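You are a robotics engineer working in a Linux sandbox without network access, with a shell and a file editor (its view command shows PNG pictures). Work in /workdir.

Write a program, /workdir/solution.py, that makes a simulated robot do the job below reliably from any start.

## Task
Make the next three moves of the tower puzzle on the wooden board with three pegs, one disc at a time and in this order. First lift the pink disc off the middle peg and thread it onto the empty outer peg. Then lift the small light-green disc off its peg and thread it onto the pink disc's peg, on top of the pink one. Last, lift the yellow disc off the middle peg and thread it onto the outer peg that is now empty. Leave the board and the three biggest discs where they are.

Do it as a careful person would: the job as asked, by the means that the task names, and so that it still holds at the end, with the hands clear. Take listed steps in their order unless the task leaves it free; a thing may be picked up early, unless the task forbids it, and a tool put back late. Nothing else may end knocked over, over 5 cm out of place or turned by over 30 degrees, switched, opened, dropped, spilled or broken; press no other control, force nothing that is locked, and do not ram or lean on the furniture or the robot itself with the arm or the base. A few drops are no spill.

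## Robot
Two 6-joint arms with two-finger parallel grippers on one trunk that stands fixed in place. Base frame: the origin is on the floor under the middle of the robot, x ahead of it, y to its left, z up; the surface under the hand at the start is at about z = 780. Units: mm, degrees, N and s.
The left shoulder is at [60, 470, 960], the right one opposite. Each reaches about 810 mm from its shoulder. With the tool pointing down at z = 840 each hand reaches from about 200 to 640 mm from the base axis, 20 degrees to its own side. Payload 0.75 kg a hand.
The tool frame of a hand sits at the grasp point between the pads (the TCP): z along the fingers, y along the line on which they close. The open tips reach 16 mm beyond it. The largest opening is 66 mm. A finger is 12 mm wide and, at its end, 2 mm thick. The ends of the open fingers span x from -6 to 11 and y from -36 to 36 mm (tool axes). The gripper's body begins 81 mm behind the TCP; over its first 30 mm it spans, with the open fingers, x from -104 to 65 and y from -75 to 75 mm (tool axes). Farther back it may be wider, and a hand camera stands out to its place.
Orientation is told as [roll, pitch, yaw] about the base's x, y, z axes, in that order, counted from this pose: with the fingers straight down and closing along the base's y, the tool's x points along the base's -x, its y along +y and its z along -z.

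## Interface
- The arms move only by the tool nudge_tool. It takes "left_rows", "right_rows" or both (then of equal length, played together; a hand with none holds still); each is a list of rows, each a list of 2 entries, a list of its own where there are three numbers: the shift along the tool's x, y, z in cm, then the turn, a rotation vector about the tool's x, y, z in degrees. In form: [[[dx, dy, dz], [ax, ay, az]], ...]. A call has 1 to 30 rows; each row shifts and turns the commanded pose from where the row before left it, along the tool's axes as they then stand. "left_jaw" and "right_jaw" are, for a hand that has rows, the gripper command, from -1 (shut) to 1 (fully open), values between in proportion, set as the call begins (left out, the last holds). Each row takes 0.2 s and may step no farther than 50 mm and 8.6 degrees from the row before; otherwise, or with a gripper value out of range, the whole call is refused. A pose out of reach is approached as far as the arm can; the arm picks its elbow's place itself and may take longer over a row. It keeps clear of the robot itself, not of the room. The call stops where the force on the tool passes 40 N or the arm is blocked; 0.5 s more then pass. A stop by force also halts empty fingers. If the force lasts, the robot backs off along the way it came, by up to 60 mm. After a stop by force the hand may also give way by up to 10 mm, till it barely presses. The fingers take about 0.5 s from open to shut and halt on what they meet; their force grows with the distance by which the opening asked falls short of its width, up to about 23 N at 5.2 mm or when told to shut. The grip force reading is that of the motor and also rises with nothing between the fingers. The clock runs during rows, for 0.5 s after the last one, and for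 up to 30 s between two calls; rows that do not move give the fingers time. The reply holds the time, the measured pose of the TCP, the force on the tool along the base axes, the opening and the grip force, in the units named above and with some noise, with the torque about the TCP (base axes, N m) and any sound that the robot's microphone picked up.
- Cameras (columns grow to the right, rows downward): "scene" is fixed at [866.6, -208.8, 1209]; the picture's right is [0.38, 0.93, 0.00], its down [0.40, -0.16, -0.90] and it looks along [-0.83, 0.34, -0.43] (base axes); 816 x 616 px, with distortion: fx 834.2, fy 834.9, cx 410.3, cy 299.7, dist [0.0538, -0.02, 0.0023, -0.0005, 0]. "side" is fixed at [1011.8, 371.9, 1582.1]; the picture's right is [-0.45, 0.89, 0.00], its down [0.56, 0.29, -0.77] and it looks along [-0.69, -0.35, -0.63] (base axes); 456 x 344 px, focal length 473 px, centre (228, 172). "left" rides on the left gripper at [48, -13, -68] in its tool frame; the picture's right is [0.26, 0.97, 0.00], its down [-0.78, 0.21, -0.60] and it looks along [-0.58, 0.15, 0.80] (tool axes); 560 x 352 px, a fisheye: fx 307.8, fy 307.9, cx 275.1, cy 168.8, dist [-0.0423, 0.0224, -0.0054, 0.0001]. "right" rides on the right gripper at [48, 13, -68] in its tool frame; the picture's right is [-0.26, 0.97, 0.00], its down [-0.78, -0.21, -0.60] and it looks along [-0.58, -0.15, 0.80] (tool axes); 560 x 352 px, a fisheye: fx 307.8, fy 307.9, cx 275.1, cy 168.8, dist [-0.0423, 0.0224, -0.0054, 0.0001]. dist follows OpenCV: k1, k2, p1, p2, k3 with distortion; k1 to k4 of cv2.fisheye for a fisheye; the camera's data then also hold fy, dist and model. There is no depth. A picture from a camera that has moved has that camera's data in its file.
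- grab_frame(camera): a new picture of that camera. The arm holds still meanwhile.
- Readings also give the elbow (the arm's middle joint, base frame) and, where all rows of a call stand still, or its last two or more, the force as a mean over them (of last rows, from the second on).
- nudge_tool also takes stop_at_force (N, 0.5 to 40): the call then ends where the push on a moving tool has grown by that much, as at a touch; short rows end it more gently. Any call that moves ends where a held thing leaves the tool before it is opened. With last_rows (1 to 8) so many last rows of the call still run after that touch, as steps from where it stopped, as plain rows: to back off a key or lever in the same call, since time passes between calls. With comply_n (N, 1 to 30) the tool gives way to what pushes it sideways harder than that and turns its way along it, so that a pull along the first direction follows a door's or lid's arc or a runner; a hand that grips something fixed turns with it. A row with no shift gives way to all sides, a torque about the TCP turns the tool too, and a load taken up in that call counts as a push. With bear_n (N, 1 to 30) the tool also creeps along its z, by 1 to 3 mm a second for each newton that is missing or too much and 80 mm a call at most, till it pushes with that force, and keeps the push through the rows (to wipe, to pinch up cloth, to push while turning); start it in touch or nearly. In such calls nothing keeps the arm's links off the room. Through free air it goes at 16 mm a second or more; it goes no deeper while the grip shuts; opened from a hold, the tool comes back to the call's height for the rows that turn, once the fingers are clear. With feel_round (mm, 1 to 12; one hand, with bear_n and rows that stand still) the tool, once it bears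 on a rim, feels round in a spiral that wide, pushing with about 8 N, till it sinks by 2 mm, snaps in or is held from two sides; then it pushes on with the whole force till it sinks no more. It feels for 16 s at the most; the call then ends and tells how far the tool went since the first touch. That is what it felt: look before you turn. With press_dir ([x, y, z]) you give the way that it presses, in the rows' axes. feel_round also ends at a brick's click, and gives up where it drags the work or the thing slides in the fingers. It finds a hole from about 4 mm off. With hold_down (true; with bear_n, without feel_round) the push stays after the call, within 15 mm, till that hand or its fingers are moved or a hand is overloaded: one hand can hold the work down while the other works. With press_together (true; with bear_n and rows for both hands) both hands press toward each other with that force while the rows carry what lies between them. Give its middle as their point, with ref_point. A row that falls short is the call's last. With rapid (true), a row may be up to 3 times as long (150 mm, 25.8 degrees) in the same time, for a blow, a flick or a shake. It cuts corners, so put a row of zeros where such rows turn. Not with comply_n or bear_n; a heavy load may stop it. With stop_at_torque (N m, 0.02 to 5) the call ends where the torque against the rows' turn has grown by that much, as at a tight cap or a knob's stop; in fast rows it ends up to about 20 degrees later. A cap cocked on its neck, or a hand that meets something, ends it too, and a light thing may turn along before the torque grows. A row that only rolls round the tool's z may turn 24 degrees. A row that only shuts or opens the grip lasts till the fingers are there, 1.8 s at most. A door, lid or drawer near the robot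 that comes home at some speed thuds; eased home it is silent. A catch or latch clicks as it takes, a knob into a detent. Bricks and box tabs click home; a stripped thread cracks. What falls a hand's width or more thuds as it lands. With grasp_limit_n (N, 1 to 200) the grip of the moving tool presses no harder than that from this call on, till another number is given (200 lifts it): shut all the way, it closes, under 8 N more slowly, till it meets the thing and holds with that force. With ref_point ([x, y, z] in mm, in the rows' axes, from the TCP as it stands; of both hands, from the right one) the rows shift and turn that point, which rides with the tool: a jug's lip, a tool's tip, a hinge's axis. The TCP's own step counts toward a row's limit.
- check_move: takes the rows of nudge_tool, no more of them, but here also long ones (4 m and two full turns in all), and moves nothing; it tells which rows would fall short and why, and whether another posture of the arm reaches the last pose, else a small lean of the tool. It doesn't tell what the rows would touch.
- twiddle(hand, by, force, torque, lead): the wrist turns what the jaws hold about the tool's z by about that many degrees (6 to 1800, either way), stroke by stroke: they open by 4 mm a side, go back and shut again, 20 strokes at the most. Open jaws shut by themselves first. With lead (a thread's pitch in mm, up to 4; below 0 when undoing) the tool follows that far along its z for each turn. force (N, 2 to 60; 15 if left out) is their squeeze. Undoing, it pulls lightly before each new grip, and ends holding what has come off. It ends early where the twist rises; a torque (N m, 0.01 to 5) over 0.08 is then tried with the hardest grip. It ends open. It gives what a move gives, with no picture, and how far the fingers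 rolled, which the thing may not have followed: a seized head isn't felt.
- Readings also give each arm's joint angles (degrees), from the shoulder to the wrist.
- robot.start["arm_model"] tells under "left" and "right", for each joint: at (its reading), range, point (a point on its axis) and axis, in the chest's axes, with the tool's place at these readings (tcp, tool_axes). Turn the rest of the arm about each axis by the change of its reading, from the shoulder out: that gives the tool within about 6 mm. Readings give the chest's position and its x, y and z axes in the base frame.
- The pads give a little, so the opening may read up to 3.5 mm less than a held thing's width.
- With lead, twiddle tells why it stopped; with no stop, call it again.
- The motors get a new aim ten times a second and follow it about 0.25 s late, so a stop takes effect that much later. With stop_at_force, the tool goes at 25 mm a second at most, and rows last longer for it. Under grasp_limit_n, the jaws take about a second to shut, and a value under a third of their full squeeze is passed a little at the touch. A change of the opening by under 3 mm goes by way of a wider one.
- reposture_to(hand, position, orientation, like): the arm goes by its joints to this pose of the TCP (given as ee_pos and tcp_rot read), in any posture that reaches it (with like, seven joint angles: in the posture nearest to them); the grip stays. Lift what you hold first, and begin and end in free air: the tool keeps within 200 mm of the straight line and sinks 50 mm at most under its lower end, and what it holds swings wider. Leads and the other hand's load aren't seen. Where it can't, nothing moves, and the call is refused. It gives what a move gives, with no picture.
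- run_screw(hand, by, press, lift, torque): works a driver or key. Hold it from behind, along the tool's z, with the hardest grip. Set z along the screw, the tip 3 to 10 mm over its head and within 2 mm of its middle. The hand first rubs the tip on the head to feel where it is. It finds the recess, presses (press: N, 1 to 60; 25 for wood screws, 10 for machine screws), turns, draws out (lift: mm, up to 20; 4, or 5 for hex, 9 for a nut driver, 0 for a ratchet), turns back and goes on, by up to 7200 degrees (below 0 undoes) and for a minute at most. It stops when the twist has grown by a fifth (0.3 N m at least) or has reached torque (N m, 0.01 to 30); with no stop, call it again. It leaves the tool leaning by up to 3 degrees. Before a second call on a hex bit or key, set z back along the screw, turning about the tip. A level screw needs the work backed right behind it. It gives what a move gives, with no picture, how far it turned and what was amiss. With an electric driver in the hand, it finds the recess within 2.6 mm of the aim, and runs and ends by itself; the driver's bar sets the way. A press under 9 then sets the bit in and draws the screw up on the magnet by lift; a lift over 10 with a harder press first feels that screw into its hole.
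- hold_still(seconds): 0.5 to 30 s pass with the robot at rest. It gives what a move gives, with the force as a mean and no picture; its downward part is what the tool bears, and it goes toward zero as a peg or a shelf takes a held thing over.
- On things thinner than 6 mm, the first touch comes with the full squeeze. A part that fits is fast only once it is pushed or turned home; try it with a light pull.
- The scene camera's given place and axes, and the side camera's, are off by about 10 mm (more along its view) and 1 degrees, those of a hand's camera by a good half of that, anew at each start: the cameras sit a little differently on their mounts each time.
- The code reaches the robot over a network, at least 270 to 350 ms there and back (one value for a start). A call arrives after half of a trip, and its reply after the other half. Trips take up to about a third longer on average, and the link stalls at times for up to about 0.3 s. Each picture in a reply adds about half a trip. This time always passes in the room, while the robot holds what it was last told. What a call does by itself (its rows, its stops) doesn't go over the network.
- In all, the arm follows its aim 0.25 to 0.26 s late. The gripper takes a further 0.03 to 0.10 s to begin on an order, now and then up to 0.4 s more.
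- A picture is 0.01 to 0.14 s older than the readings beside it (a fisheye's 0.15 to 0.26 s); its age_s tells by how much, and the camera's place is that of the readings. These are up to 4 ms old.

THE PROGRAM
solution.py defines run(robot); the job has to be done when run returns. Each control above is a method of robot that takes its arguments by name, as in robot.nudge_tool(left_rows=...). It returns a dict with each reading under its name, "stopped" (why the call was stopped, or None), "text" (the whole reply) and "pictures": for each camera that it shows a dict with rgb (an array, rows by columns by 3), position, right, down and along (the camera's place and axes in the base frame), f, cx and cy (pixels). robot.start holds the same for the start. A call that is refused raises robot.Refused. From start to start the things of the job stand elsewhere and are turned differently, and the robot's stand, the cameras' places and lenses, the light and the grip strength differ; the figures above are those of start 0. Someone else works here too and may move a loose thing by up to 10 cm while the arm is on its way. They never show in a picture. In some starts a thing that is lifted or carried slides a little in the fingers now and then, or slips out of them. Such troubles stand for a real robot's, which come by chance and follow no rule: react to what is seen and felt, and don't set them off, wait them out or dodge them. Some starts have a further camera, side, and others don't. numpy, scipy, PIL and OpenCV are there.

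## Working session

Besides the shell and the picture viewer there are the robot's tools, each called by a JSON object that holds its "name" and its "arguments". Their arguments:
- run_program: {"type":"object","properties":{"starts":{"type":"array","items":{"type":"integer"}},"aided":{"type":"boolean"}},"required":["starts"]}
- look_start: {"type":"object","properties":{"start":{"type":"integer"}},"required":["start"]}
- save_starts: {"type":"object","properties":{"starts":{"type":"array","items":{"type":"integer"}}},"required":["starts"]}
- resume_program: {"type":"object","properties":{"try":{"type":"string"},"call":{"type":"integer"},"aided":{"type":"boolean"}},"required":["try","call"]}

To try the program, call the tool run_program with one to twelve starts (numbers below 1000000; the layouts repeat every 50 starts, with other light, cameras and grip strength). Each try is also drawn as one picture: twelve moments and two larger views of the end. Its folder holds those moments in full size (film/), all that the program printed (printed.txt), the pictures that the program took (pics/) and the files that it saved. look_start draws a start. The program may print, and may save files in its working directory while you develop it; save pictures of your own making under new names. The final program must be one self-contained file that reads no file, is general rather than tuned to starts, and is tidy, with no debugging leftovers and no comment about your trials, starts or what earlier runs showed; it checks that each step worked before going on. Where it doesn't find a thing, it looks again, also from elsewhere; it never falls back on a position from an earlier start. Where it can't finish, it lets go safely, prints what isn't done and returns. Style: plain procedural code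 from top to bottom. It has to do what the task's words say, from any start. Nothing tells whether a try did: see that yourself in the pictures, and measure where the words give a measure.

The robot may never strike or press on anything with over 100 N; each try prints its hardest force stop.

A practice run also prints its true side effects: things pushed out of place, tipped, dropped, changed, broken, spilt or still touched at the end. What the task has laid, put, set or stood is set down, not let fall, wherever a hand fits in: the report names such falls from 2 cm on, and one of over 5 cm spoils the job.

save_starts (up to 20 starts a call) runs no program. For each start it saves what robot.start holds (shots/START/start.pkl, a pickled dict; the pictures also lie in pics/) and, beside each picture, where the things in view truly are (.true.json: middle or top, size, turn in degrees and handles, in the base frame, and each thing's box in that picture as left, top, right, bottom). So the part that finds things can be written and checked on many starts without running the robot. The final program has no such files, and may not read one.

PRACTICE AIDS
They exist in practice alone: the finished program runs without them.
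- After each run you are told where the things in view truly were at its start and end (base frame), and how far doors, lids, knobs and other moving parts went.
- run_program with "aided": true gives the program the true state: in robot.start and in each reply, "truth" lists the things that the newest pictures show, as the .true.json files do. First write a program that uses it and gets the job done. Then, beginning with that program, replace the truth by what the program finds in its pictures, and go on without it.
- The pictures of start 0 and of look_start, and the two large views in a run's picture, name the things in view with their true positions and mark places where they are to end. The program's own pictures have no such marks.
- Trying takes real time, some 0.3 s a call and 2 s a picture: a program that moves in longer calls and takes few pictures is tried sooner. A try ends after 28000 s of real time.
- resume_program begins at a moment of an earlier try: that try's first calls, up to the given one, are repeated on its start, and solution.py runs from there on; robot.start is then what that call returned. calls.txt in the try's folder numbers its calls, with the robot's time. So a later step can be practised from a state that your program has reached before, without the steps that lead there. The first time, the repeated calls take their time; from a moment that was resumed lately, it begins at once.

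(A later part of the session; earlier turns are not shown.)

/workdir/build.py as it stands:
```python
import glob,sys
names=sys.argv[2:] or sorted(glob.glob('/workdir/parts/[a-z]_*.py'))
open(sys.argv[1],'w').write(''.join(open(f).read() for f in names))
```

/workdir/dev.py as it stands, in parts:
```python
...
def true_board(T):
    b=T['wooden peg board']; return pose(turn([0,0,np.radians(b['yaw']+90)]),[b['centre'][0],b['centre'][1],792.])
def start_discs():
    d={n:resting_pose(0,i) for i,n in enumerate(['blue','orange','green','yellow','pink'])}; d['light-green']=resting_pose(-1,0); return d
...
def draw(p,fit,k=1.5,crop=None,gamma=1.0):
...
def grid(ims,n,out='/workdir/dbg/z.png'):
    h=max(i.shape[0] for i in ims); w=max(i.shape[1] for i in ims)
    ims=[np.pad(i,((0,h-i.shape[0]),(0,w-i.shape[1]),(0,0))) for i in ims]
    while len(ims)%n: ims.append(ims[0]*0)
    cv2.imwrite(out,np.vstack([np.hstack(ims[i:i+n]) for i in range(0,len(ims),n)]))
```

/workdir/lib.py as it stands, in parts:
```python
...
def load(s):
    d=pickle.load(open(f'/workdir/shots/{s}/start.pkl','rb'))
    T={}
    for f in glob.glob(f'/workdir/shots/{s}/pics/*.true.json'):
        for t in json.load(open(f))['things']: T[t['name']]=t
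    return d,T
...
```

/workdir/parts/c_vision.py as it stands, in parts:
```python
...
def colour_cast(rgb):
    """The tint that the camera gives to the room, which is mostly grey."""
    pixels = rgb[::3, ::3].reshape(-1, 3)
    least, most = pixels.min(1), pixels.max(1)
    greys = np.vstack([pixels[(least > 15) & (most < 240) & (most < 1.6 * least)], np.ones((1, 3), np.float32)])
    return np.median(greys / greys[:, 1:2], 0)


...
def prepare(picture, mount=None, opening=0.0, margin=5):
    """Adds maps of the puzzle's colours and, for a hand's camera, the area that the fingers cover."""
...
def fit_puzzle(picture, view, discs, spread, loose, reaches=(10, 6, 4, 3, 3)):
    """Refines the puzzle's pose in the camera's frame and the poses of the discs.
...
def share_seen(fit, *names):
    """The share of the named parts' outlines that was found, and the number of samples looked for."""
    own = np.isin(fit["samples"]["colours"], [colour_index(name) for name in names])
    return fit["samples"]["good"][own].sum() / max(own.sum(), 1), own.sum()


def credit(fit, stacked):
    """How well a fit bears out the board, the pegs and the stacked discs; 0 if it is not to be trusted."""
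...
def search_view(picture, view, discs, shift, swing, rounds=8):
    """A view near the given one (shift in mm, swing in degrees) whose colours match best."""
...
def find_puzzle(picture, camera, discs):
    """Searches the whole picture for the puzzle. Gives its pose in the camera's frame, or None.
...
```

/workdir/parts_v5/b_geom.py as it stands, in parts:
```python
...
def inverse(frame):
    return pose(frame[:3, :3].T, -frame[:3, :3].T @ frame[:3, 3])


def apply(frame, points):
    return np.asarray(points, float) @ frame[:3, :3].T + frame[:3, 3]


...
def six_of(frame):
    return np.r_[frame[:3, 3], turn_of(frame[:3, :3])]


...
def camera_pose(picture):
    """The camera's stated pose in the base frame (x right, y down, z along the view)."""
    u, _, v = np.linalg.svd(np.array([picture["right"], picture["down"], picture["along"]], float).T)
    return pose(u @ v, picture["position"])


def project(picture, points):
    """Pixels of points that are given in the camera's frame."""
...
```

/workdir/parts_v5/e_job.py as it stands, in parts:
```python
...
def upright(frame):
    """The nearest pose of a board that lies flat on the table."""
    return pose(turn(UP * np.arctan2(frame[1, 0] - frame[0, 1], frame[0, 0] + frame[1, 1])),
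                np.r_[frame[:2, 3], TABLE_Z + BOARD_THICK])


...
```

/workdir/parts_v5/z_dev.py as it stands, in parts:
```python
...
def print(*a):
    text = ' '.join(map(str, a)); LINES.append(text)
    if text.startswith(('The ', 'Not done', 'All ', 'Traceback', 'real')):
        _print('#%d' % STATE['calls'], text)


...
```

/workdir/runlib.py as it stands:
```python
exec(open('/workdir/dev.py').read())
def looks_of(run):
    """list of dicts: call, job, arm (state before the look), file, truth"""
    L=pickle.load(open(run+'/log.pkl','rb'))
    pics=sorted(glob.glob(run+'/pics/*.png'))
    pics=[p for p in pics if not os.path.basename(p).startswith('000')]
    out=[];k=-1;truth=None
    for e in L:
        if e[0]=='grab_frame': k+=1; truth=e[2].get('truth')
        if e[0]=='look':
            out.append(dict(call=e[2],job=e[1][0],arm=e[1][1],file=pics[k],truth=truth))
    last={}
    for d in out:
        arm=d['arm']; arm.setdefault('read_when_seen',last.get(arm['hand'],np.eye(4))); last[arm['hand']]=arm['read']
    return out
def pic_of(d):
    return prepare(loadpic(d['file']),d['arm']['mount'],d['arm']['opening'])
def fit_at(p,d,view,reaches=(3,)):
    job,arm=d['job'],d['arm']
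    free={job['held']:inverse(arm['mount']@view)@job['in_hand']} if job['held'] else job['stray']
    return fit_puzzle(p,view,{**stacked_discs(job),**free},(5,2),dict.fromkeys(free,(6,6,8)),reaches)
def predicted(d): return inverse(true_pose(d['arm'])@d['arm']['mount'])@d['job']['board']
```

```bash
cd /workdir && (python3 evalexp.py parts_v5 all 1,0.75 > dbg/a.txt & python3 evalexp.py parts all 1,0.75 > dbg/b.txt; wait); cat dbg/a.txt dbg/b.txt; (python3 evalexp.py parts_v5 29,1619,208 1,0.85,0.7 > dbg/a.txt & python3 evalexp.py parts 29,1619,208 1,0.85,0.7 > dbg/b.txt; wait); cat dbg/a.txt dbg/b.txt; head -30 t1.py t2.py t3.py
```

```text
parts_v5 gain 1.0 n 418 [0.95 0.96 0.92 0.97 0.98 0.97 0.99 0.92] tips 0.99 nocredit 0 [] disc low 1 err95 0.1 max 0.4 27ms
parts_v5 gain 0.75 n 418 [0.94 0.96 0.92 0.97 0.98 0.97 0.98 0.87] tips 0.97 nocredit 3 ['14#75', '60#70', '2026#129'] disc low 0 err95 0.2 max 0.9 27ms
parts gain 1.0 n 418 [0.95 0.97 0.92 0.97 0.98 0.98 0.99 0.93] tips 0.99 nocredit 0 [] disc low 1 err95 0.1 max 0.7 60ms
parts gain 0.75 n 418 [0.94 0.96 0.92 0.97 0.98 0.97 0.98 0.87] tips 0.97 nocredit 3 ['14#75', '60#70', '2026#129'] disc low 0 err95 0.2 max 0.9 53ms
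parts_v5 gain 1.0 n 196 [0.97 0.98 0.92 0.98 0.98 0.97 0.99 0.95] tips 1.00 nocredit 0 [] disc low 0 err95 0.1 max 0.2 27ms
parts_v5 gain 0.85 n 196 [0.95 0.98 0.91 0.98 0.99 0.97 0.99 0.94] tips 1.00 nocredit 0 [] disc low 0 err95 0.1 max 0.2 26ms
parts_v5 gain 0.7 n 196 [0.92 0.98 0.89 0.98 0.99 0.97 0.98 0.9 ] tips 1.00 nocredit 0 [] disc low 0 err95 0.1 max 0.3 27ms
parts gain 1.0 n 196 [0.97 0.98 0.92 0.98 0.98 0.97 0.99 0.96] tips 1.00 nocredit 0 [] disc low 0 err95 0.1 max 0.2 58ms
parts gain 0.85 n 196 [0.95 0.98 0.91 0.98 0.99 0.97 0.99 0.94] tips 1.00 nocredit 0 [] disc low 0 err95 0.1 max 0.2 54ms
parts gain 0.7 n 196 [0.92 0.98 0.89 0.98 0.99 0.97 0.98 0.9 ] tips 1.00 nocredit 0 [] disc low 0 err95 0.1 max 0.3 51ms
==> t1.py <==
exec(open('/workdir/runlib.py').read())
d=looks_of('runs/008_start24')[0]; p=pic_of(d)
hsv=cv2.cvtColor(p['smooth']/255,cv2.COLOR_RGB2HSV)
print(hsv[185,333:346].round(2).T); print(hsv[192,335:346].round(2).T); print(hsv[80,300:380:8].round(2).T); print(hsv[60,180:380:20].round(2).T)
# exposure over starts
out=[]
for s in range(50):
    d,T=load(s)
    for h in ('left','right'):
        im=d['pictures'][h]['rgb']; out.append((np.median(im[:120].mean(2)),(im.min(2)>235).mean(),s,h))
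out.sort(); print([(int(a),s,h[0]) for a,b,s,h in out[:8]]); print([(int(a),s,h[0]) for a,b,s,h in out[-10:]], np.median([o[0] for o in out]))

==> t2.py <==
exec(open('/workdir/runlib.py').read())
rows=[]
def wb(rgb):
    f=rgb.reshape(-1,3).astype(np.float32)+1
    m=(f.max(1)<245)&(f.min(1)>40)&(f.min(1)/f.max(1)>0.7)
    g=np.median(f[m]/f[m].mean(1,keepdims=True),0); return g,m.mean()
def stats(p,view,discs,tag,g):
    parts,labels=draw_parts(p,view,discs,6.0); labels[p.get('fingers',False)]=-1
    for k,sm in enumerate((p['smooth'],p['smooth']/g.astype(np.float32))):
        hsv=cv2.cvtColor(sm/255,cv2.COLOR_RGB2HSV)
        for i,pt in enumerate(parts):
            m=cv2.erode((labels==i).astype(np.uint8),np.ones((3,3)))>0
            if m.sum()>40:
                h=hsv[m]; mid=COLOURS[pt['name']][0]
                rows.append((tag,k,pt['name'],np.median((h[:,0]-mid+180)%360-180+mid),np.median(h[:,1]),np.median(h[:,2])))
gs=[]
for s in range(50):
    d,T=load(s); D=start_discs(); B=true_board(T)
    for h in ('left','right'):
        p=prepare(d['pictures'][h],nominal_mount(h),66,12); g,m=wb(p['rgb']); gs.append(np.r_[g,m])
        v=inverse(camera_pose(p))@B
        f=fit_puzzle(p,search_view(p,search_view(p,v,D,14.,4.),D,6.,3.),D,(20,5),{})
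        if f and share_seen(f,'peg')[0]>0.6 and f['samples']['good'].mean()>0.6: stats(p,f['view'],f['discs'],'start',g)
for d in pickle.load(open('refs.pkl','rb'))[::2]:
    if 'start3/' in d['file']: continue
    p=pic_of(d); f=fit_at(p,d,d['ref']); g=wb(loadpic(os.path.dirname(d['file'])+'/000_%s.png'%d['arm']['hand'])['rgb'])[0]; stats(p,f['view'],f['discs'],'hand',g)
print(len(gs),np.std(gs,0),np.mean(gs,0),np.min(gs,0),np.max(gs,0))
for tag in ('start','hand'):
  for n in COLOURS:
    o=''

==> t3.py <==
exec(open('/workdir/runlib.py').read())
for cam in ('scene','side'):
  bad=[];n=0;E=[];t=time.time()
  for s in range(50):
    d,T=load(s)
    if cam not in d['pictures']: continue
    n+=1; p=prepare(d['pictures'][cam]); v=find_puzzle(p,camera_pose(p),start_discs())
    if v is None: bad.append((s,'none')); continue
    e=six_of(inverse(true_board(T))@upright(camera_pose(p)@v)); e=np.r_[e[:2],np.degrees(e[5])]
    if abs(e[2])>10 or np.abs(e[:2]).max()>60: bad.append((s,e.round()))
    else: E.append(e)
  print(cam,n,bad,np.std(E,0),np.abs(E).max(0),(time.time()-t)/n)
```

```bash
cd /workdir && python3 t3.py; cat lib.py | head -20; ls shots/0 shots/0/pics; du -sh shots
```

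```text
scene 50 [(11, array([-62.,  21., -10.]))] [10.29 11.06  0.77] [25.04 24.28  2.31] 1.257929892539978
side 50 [(9, 'none'), (13, 'none'), (15, array([-75.,  92., 175.])), (32, 'none'), (35, 'none')] [12.12  9.64  1.8 ] [47.94 32.46  6.65] 0.7945223379135132
import pickle, json, glob, numpy as np, cv2
def load(s):
    d=pickle.load(open(f'/workdir/shots/{s}/start.pkl','rb'))
    T={}
    for f in glob.glob(f'/workdir/shots/{s}/pics/*.true.json'):
        for t in json.load(open(f))['things']: T[t['name']]=t
    return d,T
def camR(p):
    R=np.array([p['right'],p['down'],p['along']],float).T
    u,_,v=np.linalg.svd(R); return u@v
def projc(p,X):
    X=np.asarray(X,float); fy=p.get('fy',p['f']); k=p.get('dist',[0]*5)
    if p.get('model')=='fisheye':
        r=np.hypot(X[...,0],X[...,1])+1e-9; t=np.arctan2(r,X[...,2]); t2=t*t
        s=t*(1+t2*(k[0]+t2*(k[1]+t2*(k[2]+t2*k[3]))))/r
        x,y=X[...,0]*s,X[...,1]*s
    else:
        a,b=X[...,0]/X[...,2],X[...,1]/X[...,2]; r2=a*a+b*b
        g=1+r2*(k[0]+r2*(k[1]+r2*k[4]))
        x=a*g+2*k[2]*a*b+k[3]*(r2+2*a*a); y=b*g+k[2]*(r2+2*b*b)+2*k[3]*a*b
shots/0:
pics
start.pkl

shots/0/pics:
000_left.json
000_left.png
000_left.true.json
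000_right.json
000_right.png
000_right.true.json
000_scene.json
000_scene.png
000_scene.true.json
000_side.json
000_side.png
000_side.true.json
224M	shots
```

{"name": "save_starts", "arguments": {"starts": [3000,3001,3002,3003,3004,3005,3006,3007,3008,3009,3010,3011,3012,3013,3014,3015,3016,3017,3018,3019]}}

```text
shots/3000: start.pkl, pics/000_scene.true.json, pics/000_right.true.json, pics/000_left.true.json, pics/000_side.true.json
shots/3001: start.pkl, pics/000_scene.true.json, pics/000_right.true.json, pics/000_left.true.json, pics/000_side.true.json
shots/3002: start.pkl, pics/000_scene.true.json, pics/000_right.true.json, pics/000_left.true.json, pics/000_side.true.json
shots/3003: start.pkl, pics/000_scene.true.json, pics/000_right.true.json, pics/000_left.true.json, pics/000_side.true.json
shots/3004: start.pkl, pics/000_scene.true.json, pics/000_right.true.json, pics/000_left.true.json, pics/000_side.true.json
shots/3005: start.pkl, pics/000_scene.true.json, pics/000_right.true.json, pics/000_left.true.json, pics/000_side.true.json
shots/3006: start.pkl, pics/000_scene.true.json, pics/000_right.true.json, pics/000_left.true.json, pics/000_side.true.json
shots/3007: start.pkl, pics/000_scene.true.json, pics/000_right.true.json, pics/000_left.true.json, pics/000_side.true.json
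shots/3008: start.pkl, pics/000_scene.true.json, pics/000_right.true.json, pics/000_left.true.json, pics/000_side.true.json
shots/3009: start.pkl, pics/000_scene.true.json, pics/000_right.true.json, pics/000_left.true.json, pics/000_side.true.json
shots/3010: start.pkl, pics/000_scene.true.json, pics/000_right.true.json, pics/000_left.true.json, pics/000_side.true.json
shots/3011: start.pkl, pics/000_scene.true.json, pics/000_right.true.json, pics/000_left.true.json, pics/000_side.true.json
shots/3012: start.pkl, pics/000_scene.true.json, pics/000_right.true.json, pics/000_left.true.json, pics/000_side.true.json
shots/3013: start.pkl, pics/000_scene.true.json, pics/000_right.true.json, pics/000_left.true.json, pics/000_side.true.json
shots/3014: start.pkl, pics/000_scene.true.json, pics/000_right.true.json, pics/000_left.true.json, pics/000_side.true.json
shots/3015: start.pkl, pics/000_scene.true.json, pics/000_right.true.json, pics/000_left.true.json, pics/000_side.true.json
shots/3016: start.pkl, pics/000_scene.true.json, pics/000_right.true.json, pics/000_left.true.json, pics/000_side.true.json
shots/3017: start.pkl, pics/000_scene.true.json, pics/000_right.true.json, pics/000_left.true.json, pics/000_side.true.json
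shots/3018: start.pkl, pics/000_scene.true.json, pics/000_right.true.json, pics/000_left.true.json, pics/000_side.true.json
shots/3019: start.pkl, pics/000_scene.true.json, pics/000_right.true.json, pics/000_left.true.json, pics/000_side.true.json
```

{"name": "save_starts", "arguments": {"starts": [3020,3021,3022,3023,3024,3025,3026,3027,3028,3029,3030,3031,3032,3033,3034,3035,3036,3037,3038,3039]}}

```text
shots/3020: start.pkl, pics/000_scene.true.json, pics/000_right.true.json, pics/000_left.true.json, pics/000_side.true.json
shots/3021: start.pkl, pics/000_scene.true.json, pics/000_right.true.json, pics/000_left.true.json, pics/000_side.true.json
shots/3022: start.pkl, pics/000_scene.true.json, pics/000_right.true.json, pics/000_left.true.json, pics/000_side.true.json
shots/3023: start.pkl, pics/000_scene.true.json, pics/000_right.true.json, pics/000_left.true.json, pics/000_side.true.json
shots/3024: start.pkl, pics/000_scene.true.json, pics/000_right.true.json, pics/000_left.true.json, pics/000_side.true.json
shots/3025: start.pkl, pics/000_scene.true.json, pics/000_right.true.json, pics/000_left.true.json, pics/000_side.true.json
shots/3026: start.pkl, pics/000_scene.true.json, pics/000_right.true.json, pics/000_left.true.json, pics/000_side.true.json
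shots/3027: start.pkl, pics/000_scene.true.json, pics/000_right.true.json, pics/000_left.true.json, pics/000_side.true.json
shots/3028: start.pkl, pics/000_scene.true.json, pics/000_right.true.json, pics/000_left.true.json, pics/000_side.true.json
shots/3029: start.pkl, pics/000_scene.true.json, pics/000_right.true.json, pics/000_left.true.json, pics/000_side.true.json
shots/3030: start.pkl, pics/000_scene.true.json, pics/000_right.true.json, pics/000_left.true.json, pics/000_side.true.json
shots/3031: start.pkl, pics/000_scene.true.json, pics/000_right.true.json, pics/000_left.true.json, pics/000_side.true.json
shots/3032: start.pkl, pics/000_scene.true.json, pics/000_right.true.json, pics/000_left.true.json, pics/000_side.true.json
shots/3033: start.pkl, pics/000_scene.true.json, pics/000_right.true.json, pics/000_left.true.json, pics/000_side.true.json
shots/3034: start.pkl, pics/000_scene.true.json, pics/000_right.true.json, pics/000_left.true.json, pics/000_side.true.json
shots/3035: start.pkl, pics/000_scene.true.json, pics/000_right.true.json, pics/000_left.true.json, pics/000_side.true.json
shots/3036: start.pkl, pics/000_scene.true.json, pics/000_right.true.json, pics/000_left.true.json, pics/000_side.true.json
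shots/3037: start.pkl, pics/000_scene.true.json, pics/000_right.true.json, pics/000_left.true.json, pics/000_side.true.json
shots/3038: start.pkl, pics/000_scene.true.json, pics/000_right.true.json, pics/000_left.true.json, pics/000_side.true.json
shots/3039: start.pkl, pics/000_scene.true.json, pics/000_right.true.json, pics/000_left.true.json, pics/000_side.true.json
```

{"name": "save_starts", "arguments": {"starts": [3040,3041,3042,3043,3044,3045,3046,3047,3048,3049,3050,3051,3052,3053,3054,3055,3056,3057,3058,3059]}}

```text
shots/3040: start.pkl, pics/000_scene.true.json, pics/000_right.true.json, pics/000_left.true.json, pics/000_side.true.json
shots/3041: start.pkl, pics/000_scene.true.json, pics/000_right.true.json, pics/000_left.true.json, pics/000_side.true.json
shots/3042: start.pkl, pics/000_scene.true.json, pics/000_right.true.json, pics/000_left.true.json, pics/000_side.true.json
shots/3043: start.pkl, pics/000_scene.true.json, pics/000_right.true.json, pics/000_left.true.json, pics/000_side.true.json
shots/3044: start.pkl, pics/000_scene.true.json, pics/000_right.true.json, pics/000_left.true.json, pics/000_side.true.json
shots/3045: start.pkl, pics/000_scene.true.json, pics/000_right.true.json, pics/000_left.true.json, pics/000_side.true.json
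shots/3046: start.pkl, pics/000_scene.true.json, pics/000_right.true.json, pics/000_left.true.json, pics/000_side.true.json
shots/3047: start.pkl, pics/000_scene.true.json, pics/000_right.true.json, pics/000_left.true.json, pics/000_side.true.json
shots/3048: start.pkl, pics/000_scene.true.json, pics/000_right.true.json, pics/000_left.true.json, pics/000_side.true.json
shots/3049: start.pkl, pics/000_scene.true.json, pics/000_right.true.json, pics/000_left.true.json, pics/000_side.true.json
shots/3050: start.pkl, pics/000_scene.true.json, pics/000_right.true.json, pics/000_left.true.json, pics/000_side.true.json
shots/3051: start.pkl, pics/000_scene.true.json, pics/000_right.true.json, pics/000_left.true.json, pics/000_side.true.json
shots/3052: start.pkl, pics/000_scene.true.json, pics/000_right.true.json, pics/000_left.true.json, pics/000_side.true.json
shots/3053: start.pkl, pics/000_scene.true.json, pics/000_right.true.json, pics/000_left.true.json, pics/000_side.true.json
shots/3054: start.pkl, pics/000_scene.true.json, pics/000_right.true.json, pics/000_left.true.json, pics/000_side.true.json
shots/3055: start.pkl, pics/000_scene.true.json, pics/000_right.true.json, pics/000_left.true.json, pics/000_side.true.json
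shots/3056: start.pkl, pics/000_scene.true.json, pics/000_right.true.json, pics/000_left.true.json, pics/000_side.true.json
shots/3057: start.pkl, pics/000_scene.true.json, pics/000_right.true.json, pics/000_left.true.json, pics/000_side.true.json
shots/3058: start.pkl, pics/000_scene.true.json, pics/000_right.true.json, pics/000_left.true.json, pics/000_side.true.json
shots/3059: start.pkl, pics/000_scene.true.json, pics/000_right.true.json, pics/000_left.true.json, pics/000_side.true.json
```

{"name": "save_starts", "arguments": {"starts": [3060,3061,3062,3063,3064,3065,3066,3067,3068,3069,3070,3071,3072,3073,3074,3075,3076,3077,3078,3079]}}

```text
shots/3060: start.pkl, pics/000_scene.true.json, pics/000_right.true.json, pics/000_left.true.json, pics/000_side.true.json
shots/3061: start.pkl, pics/000_scene.true.json, pics/000_right.true.json, pics/000_left.true.json, pics/000_side.true.json
shots/3062: start.pkl, pics/000_scene.true.json, pics/000_right.true.json, pics/000_left.true.json, pics/000_side.true.json
shots/3063: start.pkl, pics/000_scene.true.json, pics/000_right.true.json, pics/000_left.true.json, pics/000_side.true.json
shots/3064: start.pkl, pics/000_scene.true.json, pics/000_right.true.json, pics/000_left.true.json, pics/000_side.true.json
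shots/3065: start.pkl, pics/000_scene.true.json, pics/000_right.true.json, pics/000_left.true.json, pics/000_side.true.json
shots/3066: start.pkl, pics/000_scene.true.json, pics/000_right.true.json, pics/000_left.true.json, pics/000_side.true.json
shots/3067: start.pkl, pics/000_scene.true.json, pics/000_right.true.json, pics/000_left.true.json, pics/000_side.true.json
shots/3068: start.pkl, pics/000_scene.true.json, pics/000_right.true.json, pics/000_left.true.json, pics/000_side.true.json
shots/3069: start.pkl, pics/000_scene.true.json, pics/000_right.true.json, pics/000_left.true.json, pics/000_side.true.json
shots/3070: start.pkl, pics/000_scene.true.json, pics/000_right.true.json, pics/000_left.true.json, pics/000_side.true.json
shots/3071: start.pkl, pics/000_scene.true.json, pics/000_right.true.json, pics/000_left.true.json, pics/000_side.true.json
shots/3072: start.pkl, pics/000_scene.true.json, pics/000_right.true.json, pics/000_left.true.json, pics/000_side.true.json
shots/3073: start.pkl, pics/000_scene.true.json, pics/000_right.true.json, pics/000_left.true.json, pics/000_side.true.json
shots/3074: start.pkl, pics/000_scene.true.json, pics/000_right.true.json, pics/000_left.true.json, pics/000_side.true.json
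shots/3075: start.pkl, pics/000_scene.true.json, pics/000_right.true.json, pics/000_left.true.json, pics/000_side.true.json
shots/3076: start.pkl, pics/000_scene.true.json, pics/000_right.true.json, pics/000_left.true.json, pics/000_side.true.json
shots/3077: start.pkl, pics/000_scene.true.json, pics/000_right.true.json, pics/000_left.true.json, pics/000_side.true.json
shots/3078: start.pkl, pics/000_scene.true.json, pics/000_right.true.json, pics/000_left.true.json, pics/000_side.true.json
shots/3079: start.pkl, pics/000_scene.true.json, pics/000_right.true.json, pics/000_left.true.json, pics/000_side.true.json
```

{"name": "save_starts", "arguments": {"starts": [3080,3081,3082,3083,3084,3085,3086,3087,3088,3089,3090,3091,3092,3093,3094,3095,3096,3097,3098,3099]}}

```text
shots/3080: start.pkl, pics/000_scene.true.json, pics/000_right.true.json, pics/000_left.true.json, pics/000_side.true.json
shots/3081: start.pkl, pics/000_scene.true.json, pics/000_right.true.json, pics/000_left.true.json, pics/000_side.true.json
shots/3082: start.pkl, pics/000_scene.true.json, pics/000_right.true.json, pics/000_left.true.json, pics/000_side.true.json
shots/3083: start.pkl, pics/000_scene.true.json, pics/000_right.true.json, pics/000_left.true.json, pics/000_side.true.json
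shots/3084: start.pkl, pics/000_scene.true.json, pics/000_right.true.json, pics/000_left.true.json, pics/000_side.true.json
shots/3085: start.pkl, pics/000_scene.true.json, pics/000_right.true.json, pics/000_left.true.json, pics/000_side.true.json
shots/3086: start.pkl, pics/000_scene.true.json, pics/000_right.true.json, pics/000_left.true.json, pics/000_side.true.json
shots/3087: start.pkl, pics/000_scene.true.json, pics/000_right.true.json, pics/000_left.true.json, pics/000_side.true.json
shots/3088: start.pkl, pics/000_scene.true.json, pics/000_right.true.json, pics/000_left.true.json, pics/000_side.true.json
shots/3089: start.pkl, pics/000_scene.true.json, pics/000_right.true.json, pics/000_left.true.json, pics/000_side.true.json
shots/3090: start.pkl, pics/000_scene.true.json, pics/000_right.true.json, pics/000_left.true.json, pics/000_side.true.json
shots/3091: start.pkl, pics/000_scene.true.json, pics/000_right.true.json, pics/000_left.true.json, pics/000_side.true.json
shots/3092: start.pkl, pics/000_scene.true.json, pics/000_right.true.json, pics/000_left.true.json, pics/000_side.true.json
shots/3093: start.pkl, pics/000_scene.true.json, pics/000_right.true.json, pics/000_left.true.json, pics/000_side.true.json
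shots/3094: start.pkl, pics/000_scene.true.json, pics/000_right.true.json, pics/000_left.true.json, pics/000_side.true.json
shots/3095: start.pkl, pics/000_scene.true.json, pics/000_right.true.json, pics/000_left.true.json, pics/000_side.true.json
shots/3096: start.pkl, pics/000_scene.true.json, pics/000_right.true.json, pics/000_left.true.json, pics/000_side.true.json
shots/3097: start.pkl, pics/000_scene.true.json, pics/000_right.true.json, pics/000_left.true.json, pics/000_side.true.json
shots/3098: start.pkl, pics/000_scene.true.json, pics/000_right.true.json, pics/000_left.true.json, pics/000_side.true.json
shots/3099: start.pkl, pics/000_scene.true.json, pics/000_right.true.json, pics/000_left.true.json, pics/000_side.true.json
```

```bash
cd /workdir && cat > t7.py <<'E'
exec(open('/workdir/runlib.py').read())
if sys.argv[1]!='parts':
    exec(compile(''.join(open(f).read() for f in sorted(glob.glob(sys.argv[1]+'/[a-y]_*.py'))),'p','exec'))
for cam in ('scene',):
  bad=[];n=0;E=[];t=time.time()
  for s in sorted(map(int,os.listdir('shots'))):
    d,T=load(s)
    if cam not in d['pictures']: continue
    n+=1; p=prepare(d['pictures'][cam]); v=find_puzzle(p,camera_pose(p),start_discs())
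    if v is None: bad.append((s,'none')); continue
    e=six_of(inverse(true_board(T))@upright(camera_pose(p)@v)); e=np.r_[e[:2],np.degrees(e[5])]
    if abs(e[2])>5 or np.abs(e[:2]).max()>40: bad.append((s,e.round()))
    else: E.append(e)
  print(sys.argv[1],cam,n,bad,np.std(E,0),np.abs(E).max(0),(time.time()-t)/n)
E
(python3 t7.py parts_v5 > dbg/a.txt & python3 t7.py parts > dbg/b.txt; wait); cat dbg/a.txt dbg/b.txt
```

```text
parts_v5 scene 150 [(3009, 'none'), (3018, array([-5.,  4., -6.])), (3030, 'none')] [10.32 10.84  0.77] [32.68 29.32  2.88] 1.1382499488194784
parts scene 150 [(11, array([-62.,  21., -10.])), (3009, 'none'), (3018, array([-7.,  4., -7.])), (3030, 'none')] [10.45 11.01  0.77] [32.78 29.37  2.84] 1.2003507200876873
```

```bash
cd /workdir && cat > t8.py <<'E'
exec(open('/workdir/runlib.py').read())
ims=[]
for s in map(int,sys.argv[1:]):
    d,T=load(s); p=prepare(d['pictures']['scene']); D=start_discs(); v0=inverse(camera_pose(p))@true_board(T)
    f0=fit_puzzle(p,search_view(p,search_view(p,v0,D,14.,4.),D,6.,3.),D,(20,5),{})
    v=find_puzzle(p,camera_pose(p),D); f=f0 if v is None else fit_puzzle(p,v,D,(2,1),{})
    c=project(p,apply(v0,[0,0,50.])).astype(int); k=2.2
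    im=draw(p,f,k); x,y=(c*k).astype(int); im=np.pad(im,((300,300),(300,300),(0,0)))[y+50:y+550,x+60:x+540]; ims.append(im)
    print(s,'ref credit',credit(f0,D),share_seen(f0,'peg'),f0['samples']['good'].mean().round(2),'found',None if v is None else credit(f,D),colour_cast(p['rgb'].astype(np.float32)))
grid(ims,4)
E
python3 t8.py 11 3009 3018 3030
```

```text
11 ref credit 168.75 (np.float64(0.9692307692307692), np.int64(130)) 0.84 found 50.0 [1.04 1.   0.95]
3009 ref credit 0 (np.float64(0.5960264900662252), np.int64(151)) 0.66 found None [1.   1.   0.95]
3018 ref credit 137.5 (np.float64(0.90625), np.int64(128)) 0.8 found 80.25 [0.94 1.   1.  ]
3030 ref credit 131.5 (np.float64(0.9045226130653267), np.int64(199)) 0.67 found None [0.98 1.   0.92]
```

View /workdir/dbg/z.png

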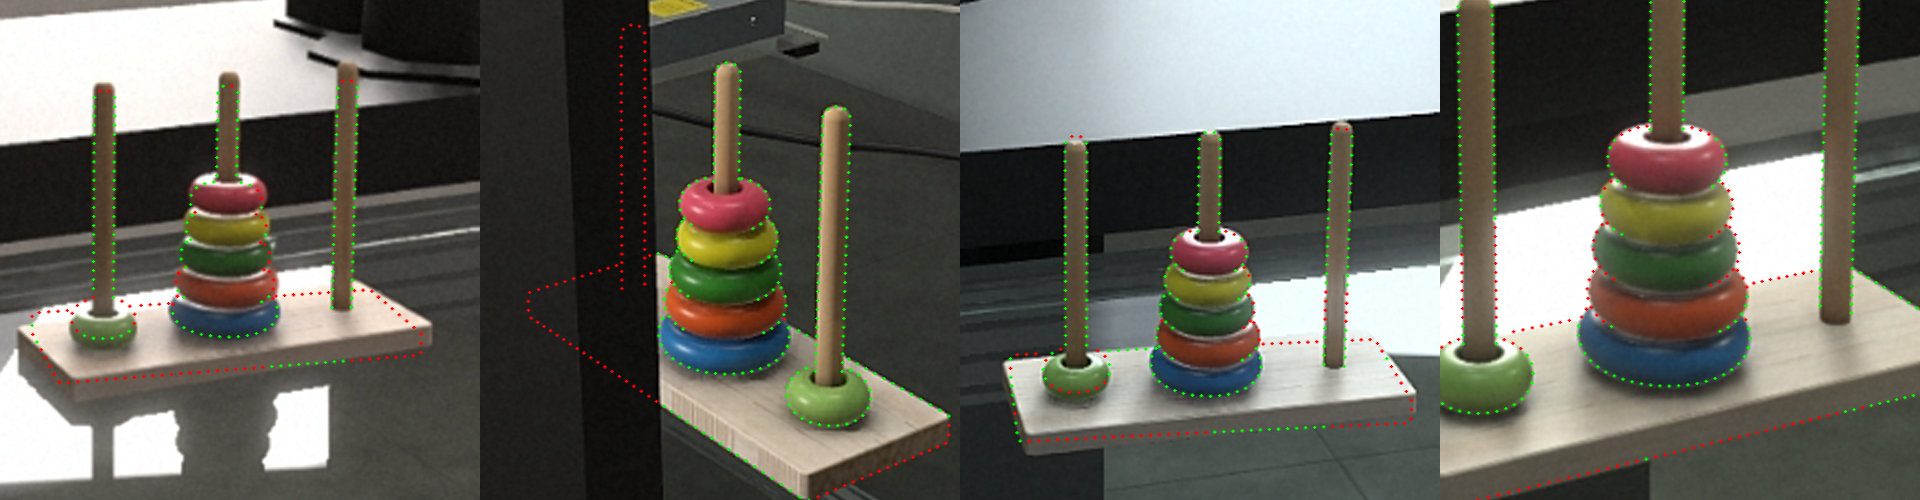

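```bash
cd /workdir && cat > rank.py <<'E'
exec(open('/workdir/runlib.py').read())
rows=[]
for s in sorted(map(int,os.listdir('shots'))):
    if s<3000: continue
    d,T=load(s); y=T['wooden peg board']['centre'][1]; h='left' if y+34>0 else 'right'
    im=d['pictures'][h]['rgb'].astype(np.float32); g=im.mean(2)
    noise=np.median(np.abs(g-cv2.blur(g,(3,3)))); gr=lambda k: np.percentile(np.abs(cv2.Sobel(cv2.GaussianBlur(g,(0,0),k),cv2.CV_32F,1,0)),99.5)
    c=colour_cast(cv2.GaussianBlur(im,(0,0),.7))
    rows.append((s,h[0],g.mean(),noise,gr(0.5)/gr(2),c[0],c[2],T['wooden peg board']['centre'][0],y,'side' in d['pictures']))
for i,n in ((2,'mean'),(3,'noise'),(4,'sharp'),(5,'red'),(6,'blue'),(7,'x'),(8,'y')):
    o=sorted(rows,key=lambda r:r[i]); print(n,'low',[(r[0],r[1],round(float(r[i]),2)) for r in o[:3]],'high',[(r[0],r[1],round(float(r[i]),2)) for r in o[-3:]],'med %.2f'%o[50][i])
print(sum(r[-1] for r in rows))
for r in ('017_start2026','016_start60'): print(r,cv2.imread('runs/%s/pics/000_left.png'%r).mean())
E
python3 rank.py
```

```text
mean low [(3095, 'l', 48.35), (3020, 'l', 52.08), (3070, 'l', 53.48)] high [(3036, 'r', 92.31), (3013, 'l', 94.78), (3050, 'l', 100.16)] med 71.41
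noise low [(3004, 'l', 0.44), (3024, 'l', 0.48), (3017, 'l', 0.48)] high [(3066, 'l', 1.52), (3079, 'l', 1.52), (3095, 'l', 1.52)] med 0.89
sharp low [(3087, 'l', 1.43), (3007, 'r', 1.5), (3041, 'l', 1.53)] high [(3082, 'l', 2.06), (3038, 'l', 2.07), (3058, 'r', 2.08)] med 1.78
red low [(3004, 'l', 0.9), (3013, 'l', 0.91), (3026, 'l', 0.91)] high [(3076, 'l', 1.08), (3096, 'r', 1.08), (3027, 'r', 1.13)] med 0.99
blue low [(3080, 'r', 0.75), (3017, 'l', 0.84), (3070, 'l', 0.85)] high [(3045, 'l', 0.99), (3038, 'l', 0.99), (3067, 'l', 1.0)] med 0.93
x low [(3003, 'l', 258.0), (3053, 'l', 258.0), (3010, 'l', 289.0)] high [(3083, 'r', 471.0), (3089, 'r', 471.0), (3091, 'l', 471.0)] med 421.00
y low [(3030, 'r', -186.0), (3080, 'r', -186.0), (3036, 'r', -179.0)] high [(3072, 'l', 75.0), (3081, 'l', 75.0), (3093, 'l', 75.0)] med 13.00
100
017_start2026 97.53198390151515
016_start60 81.63416024080087
```

```bash
cd /workdir && python3 build.py solution.py
```

```text
(no output)
```

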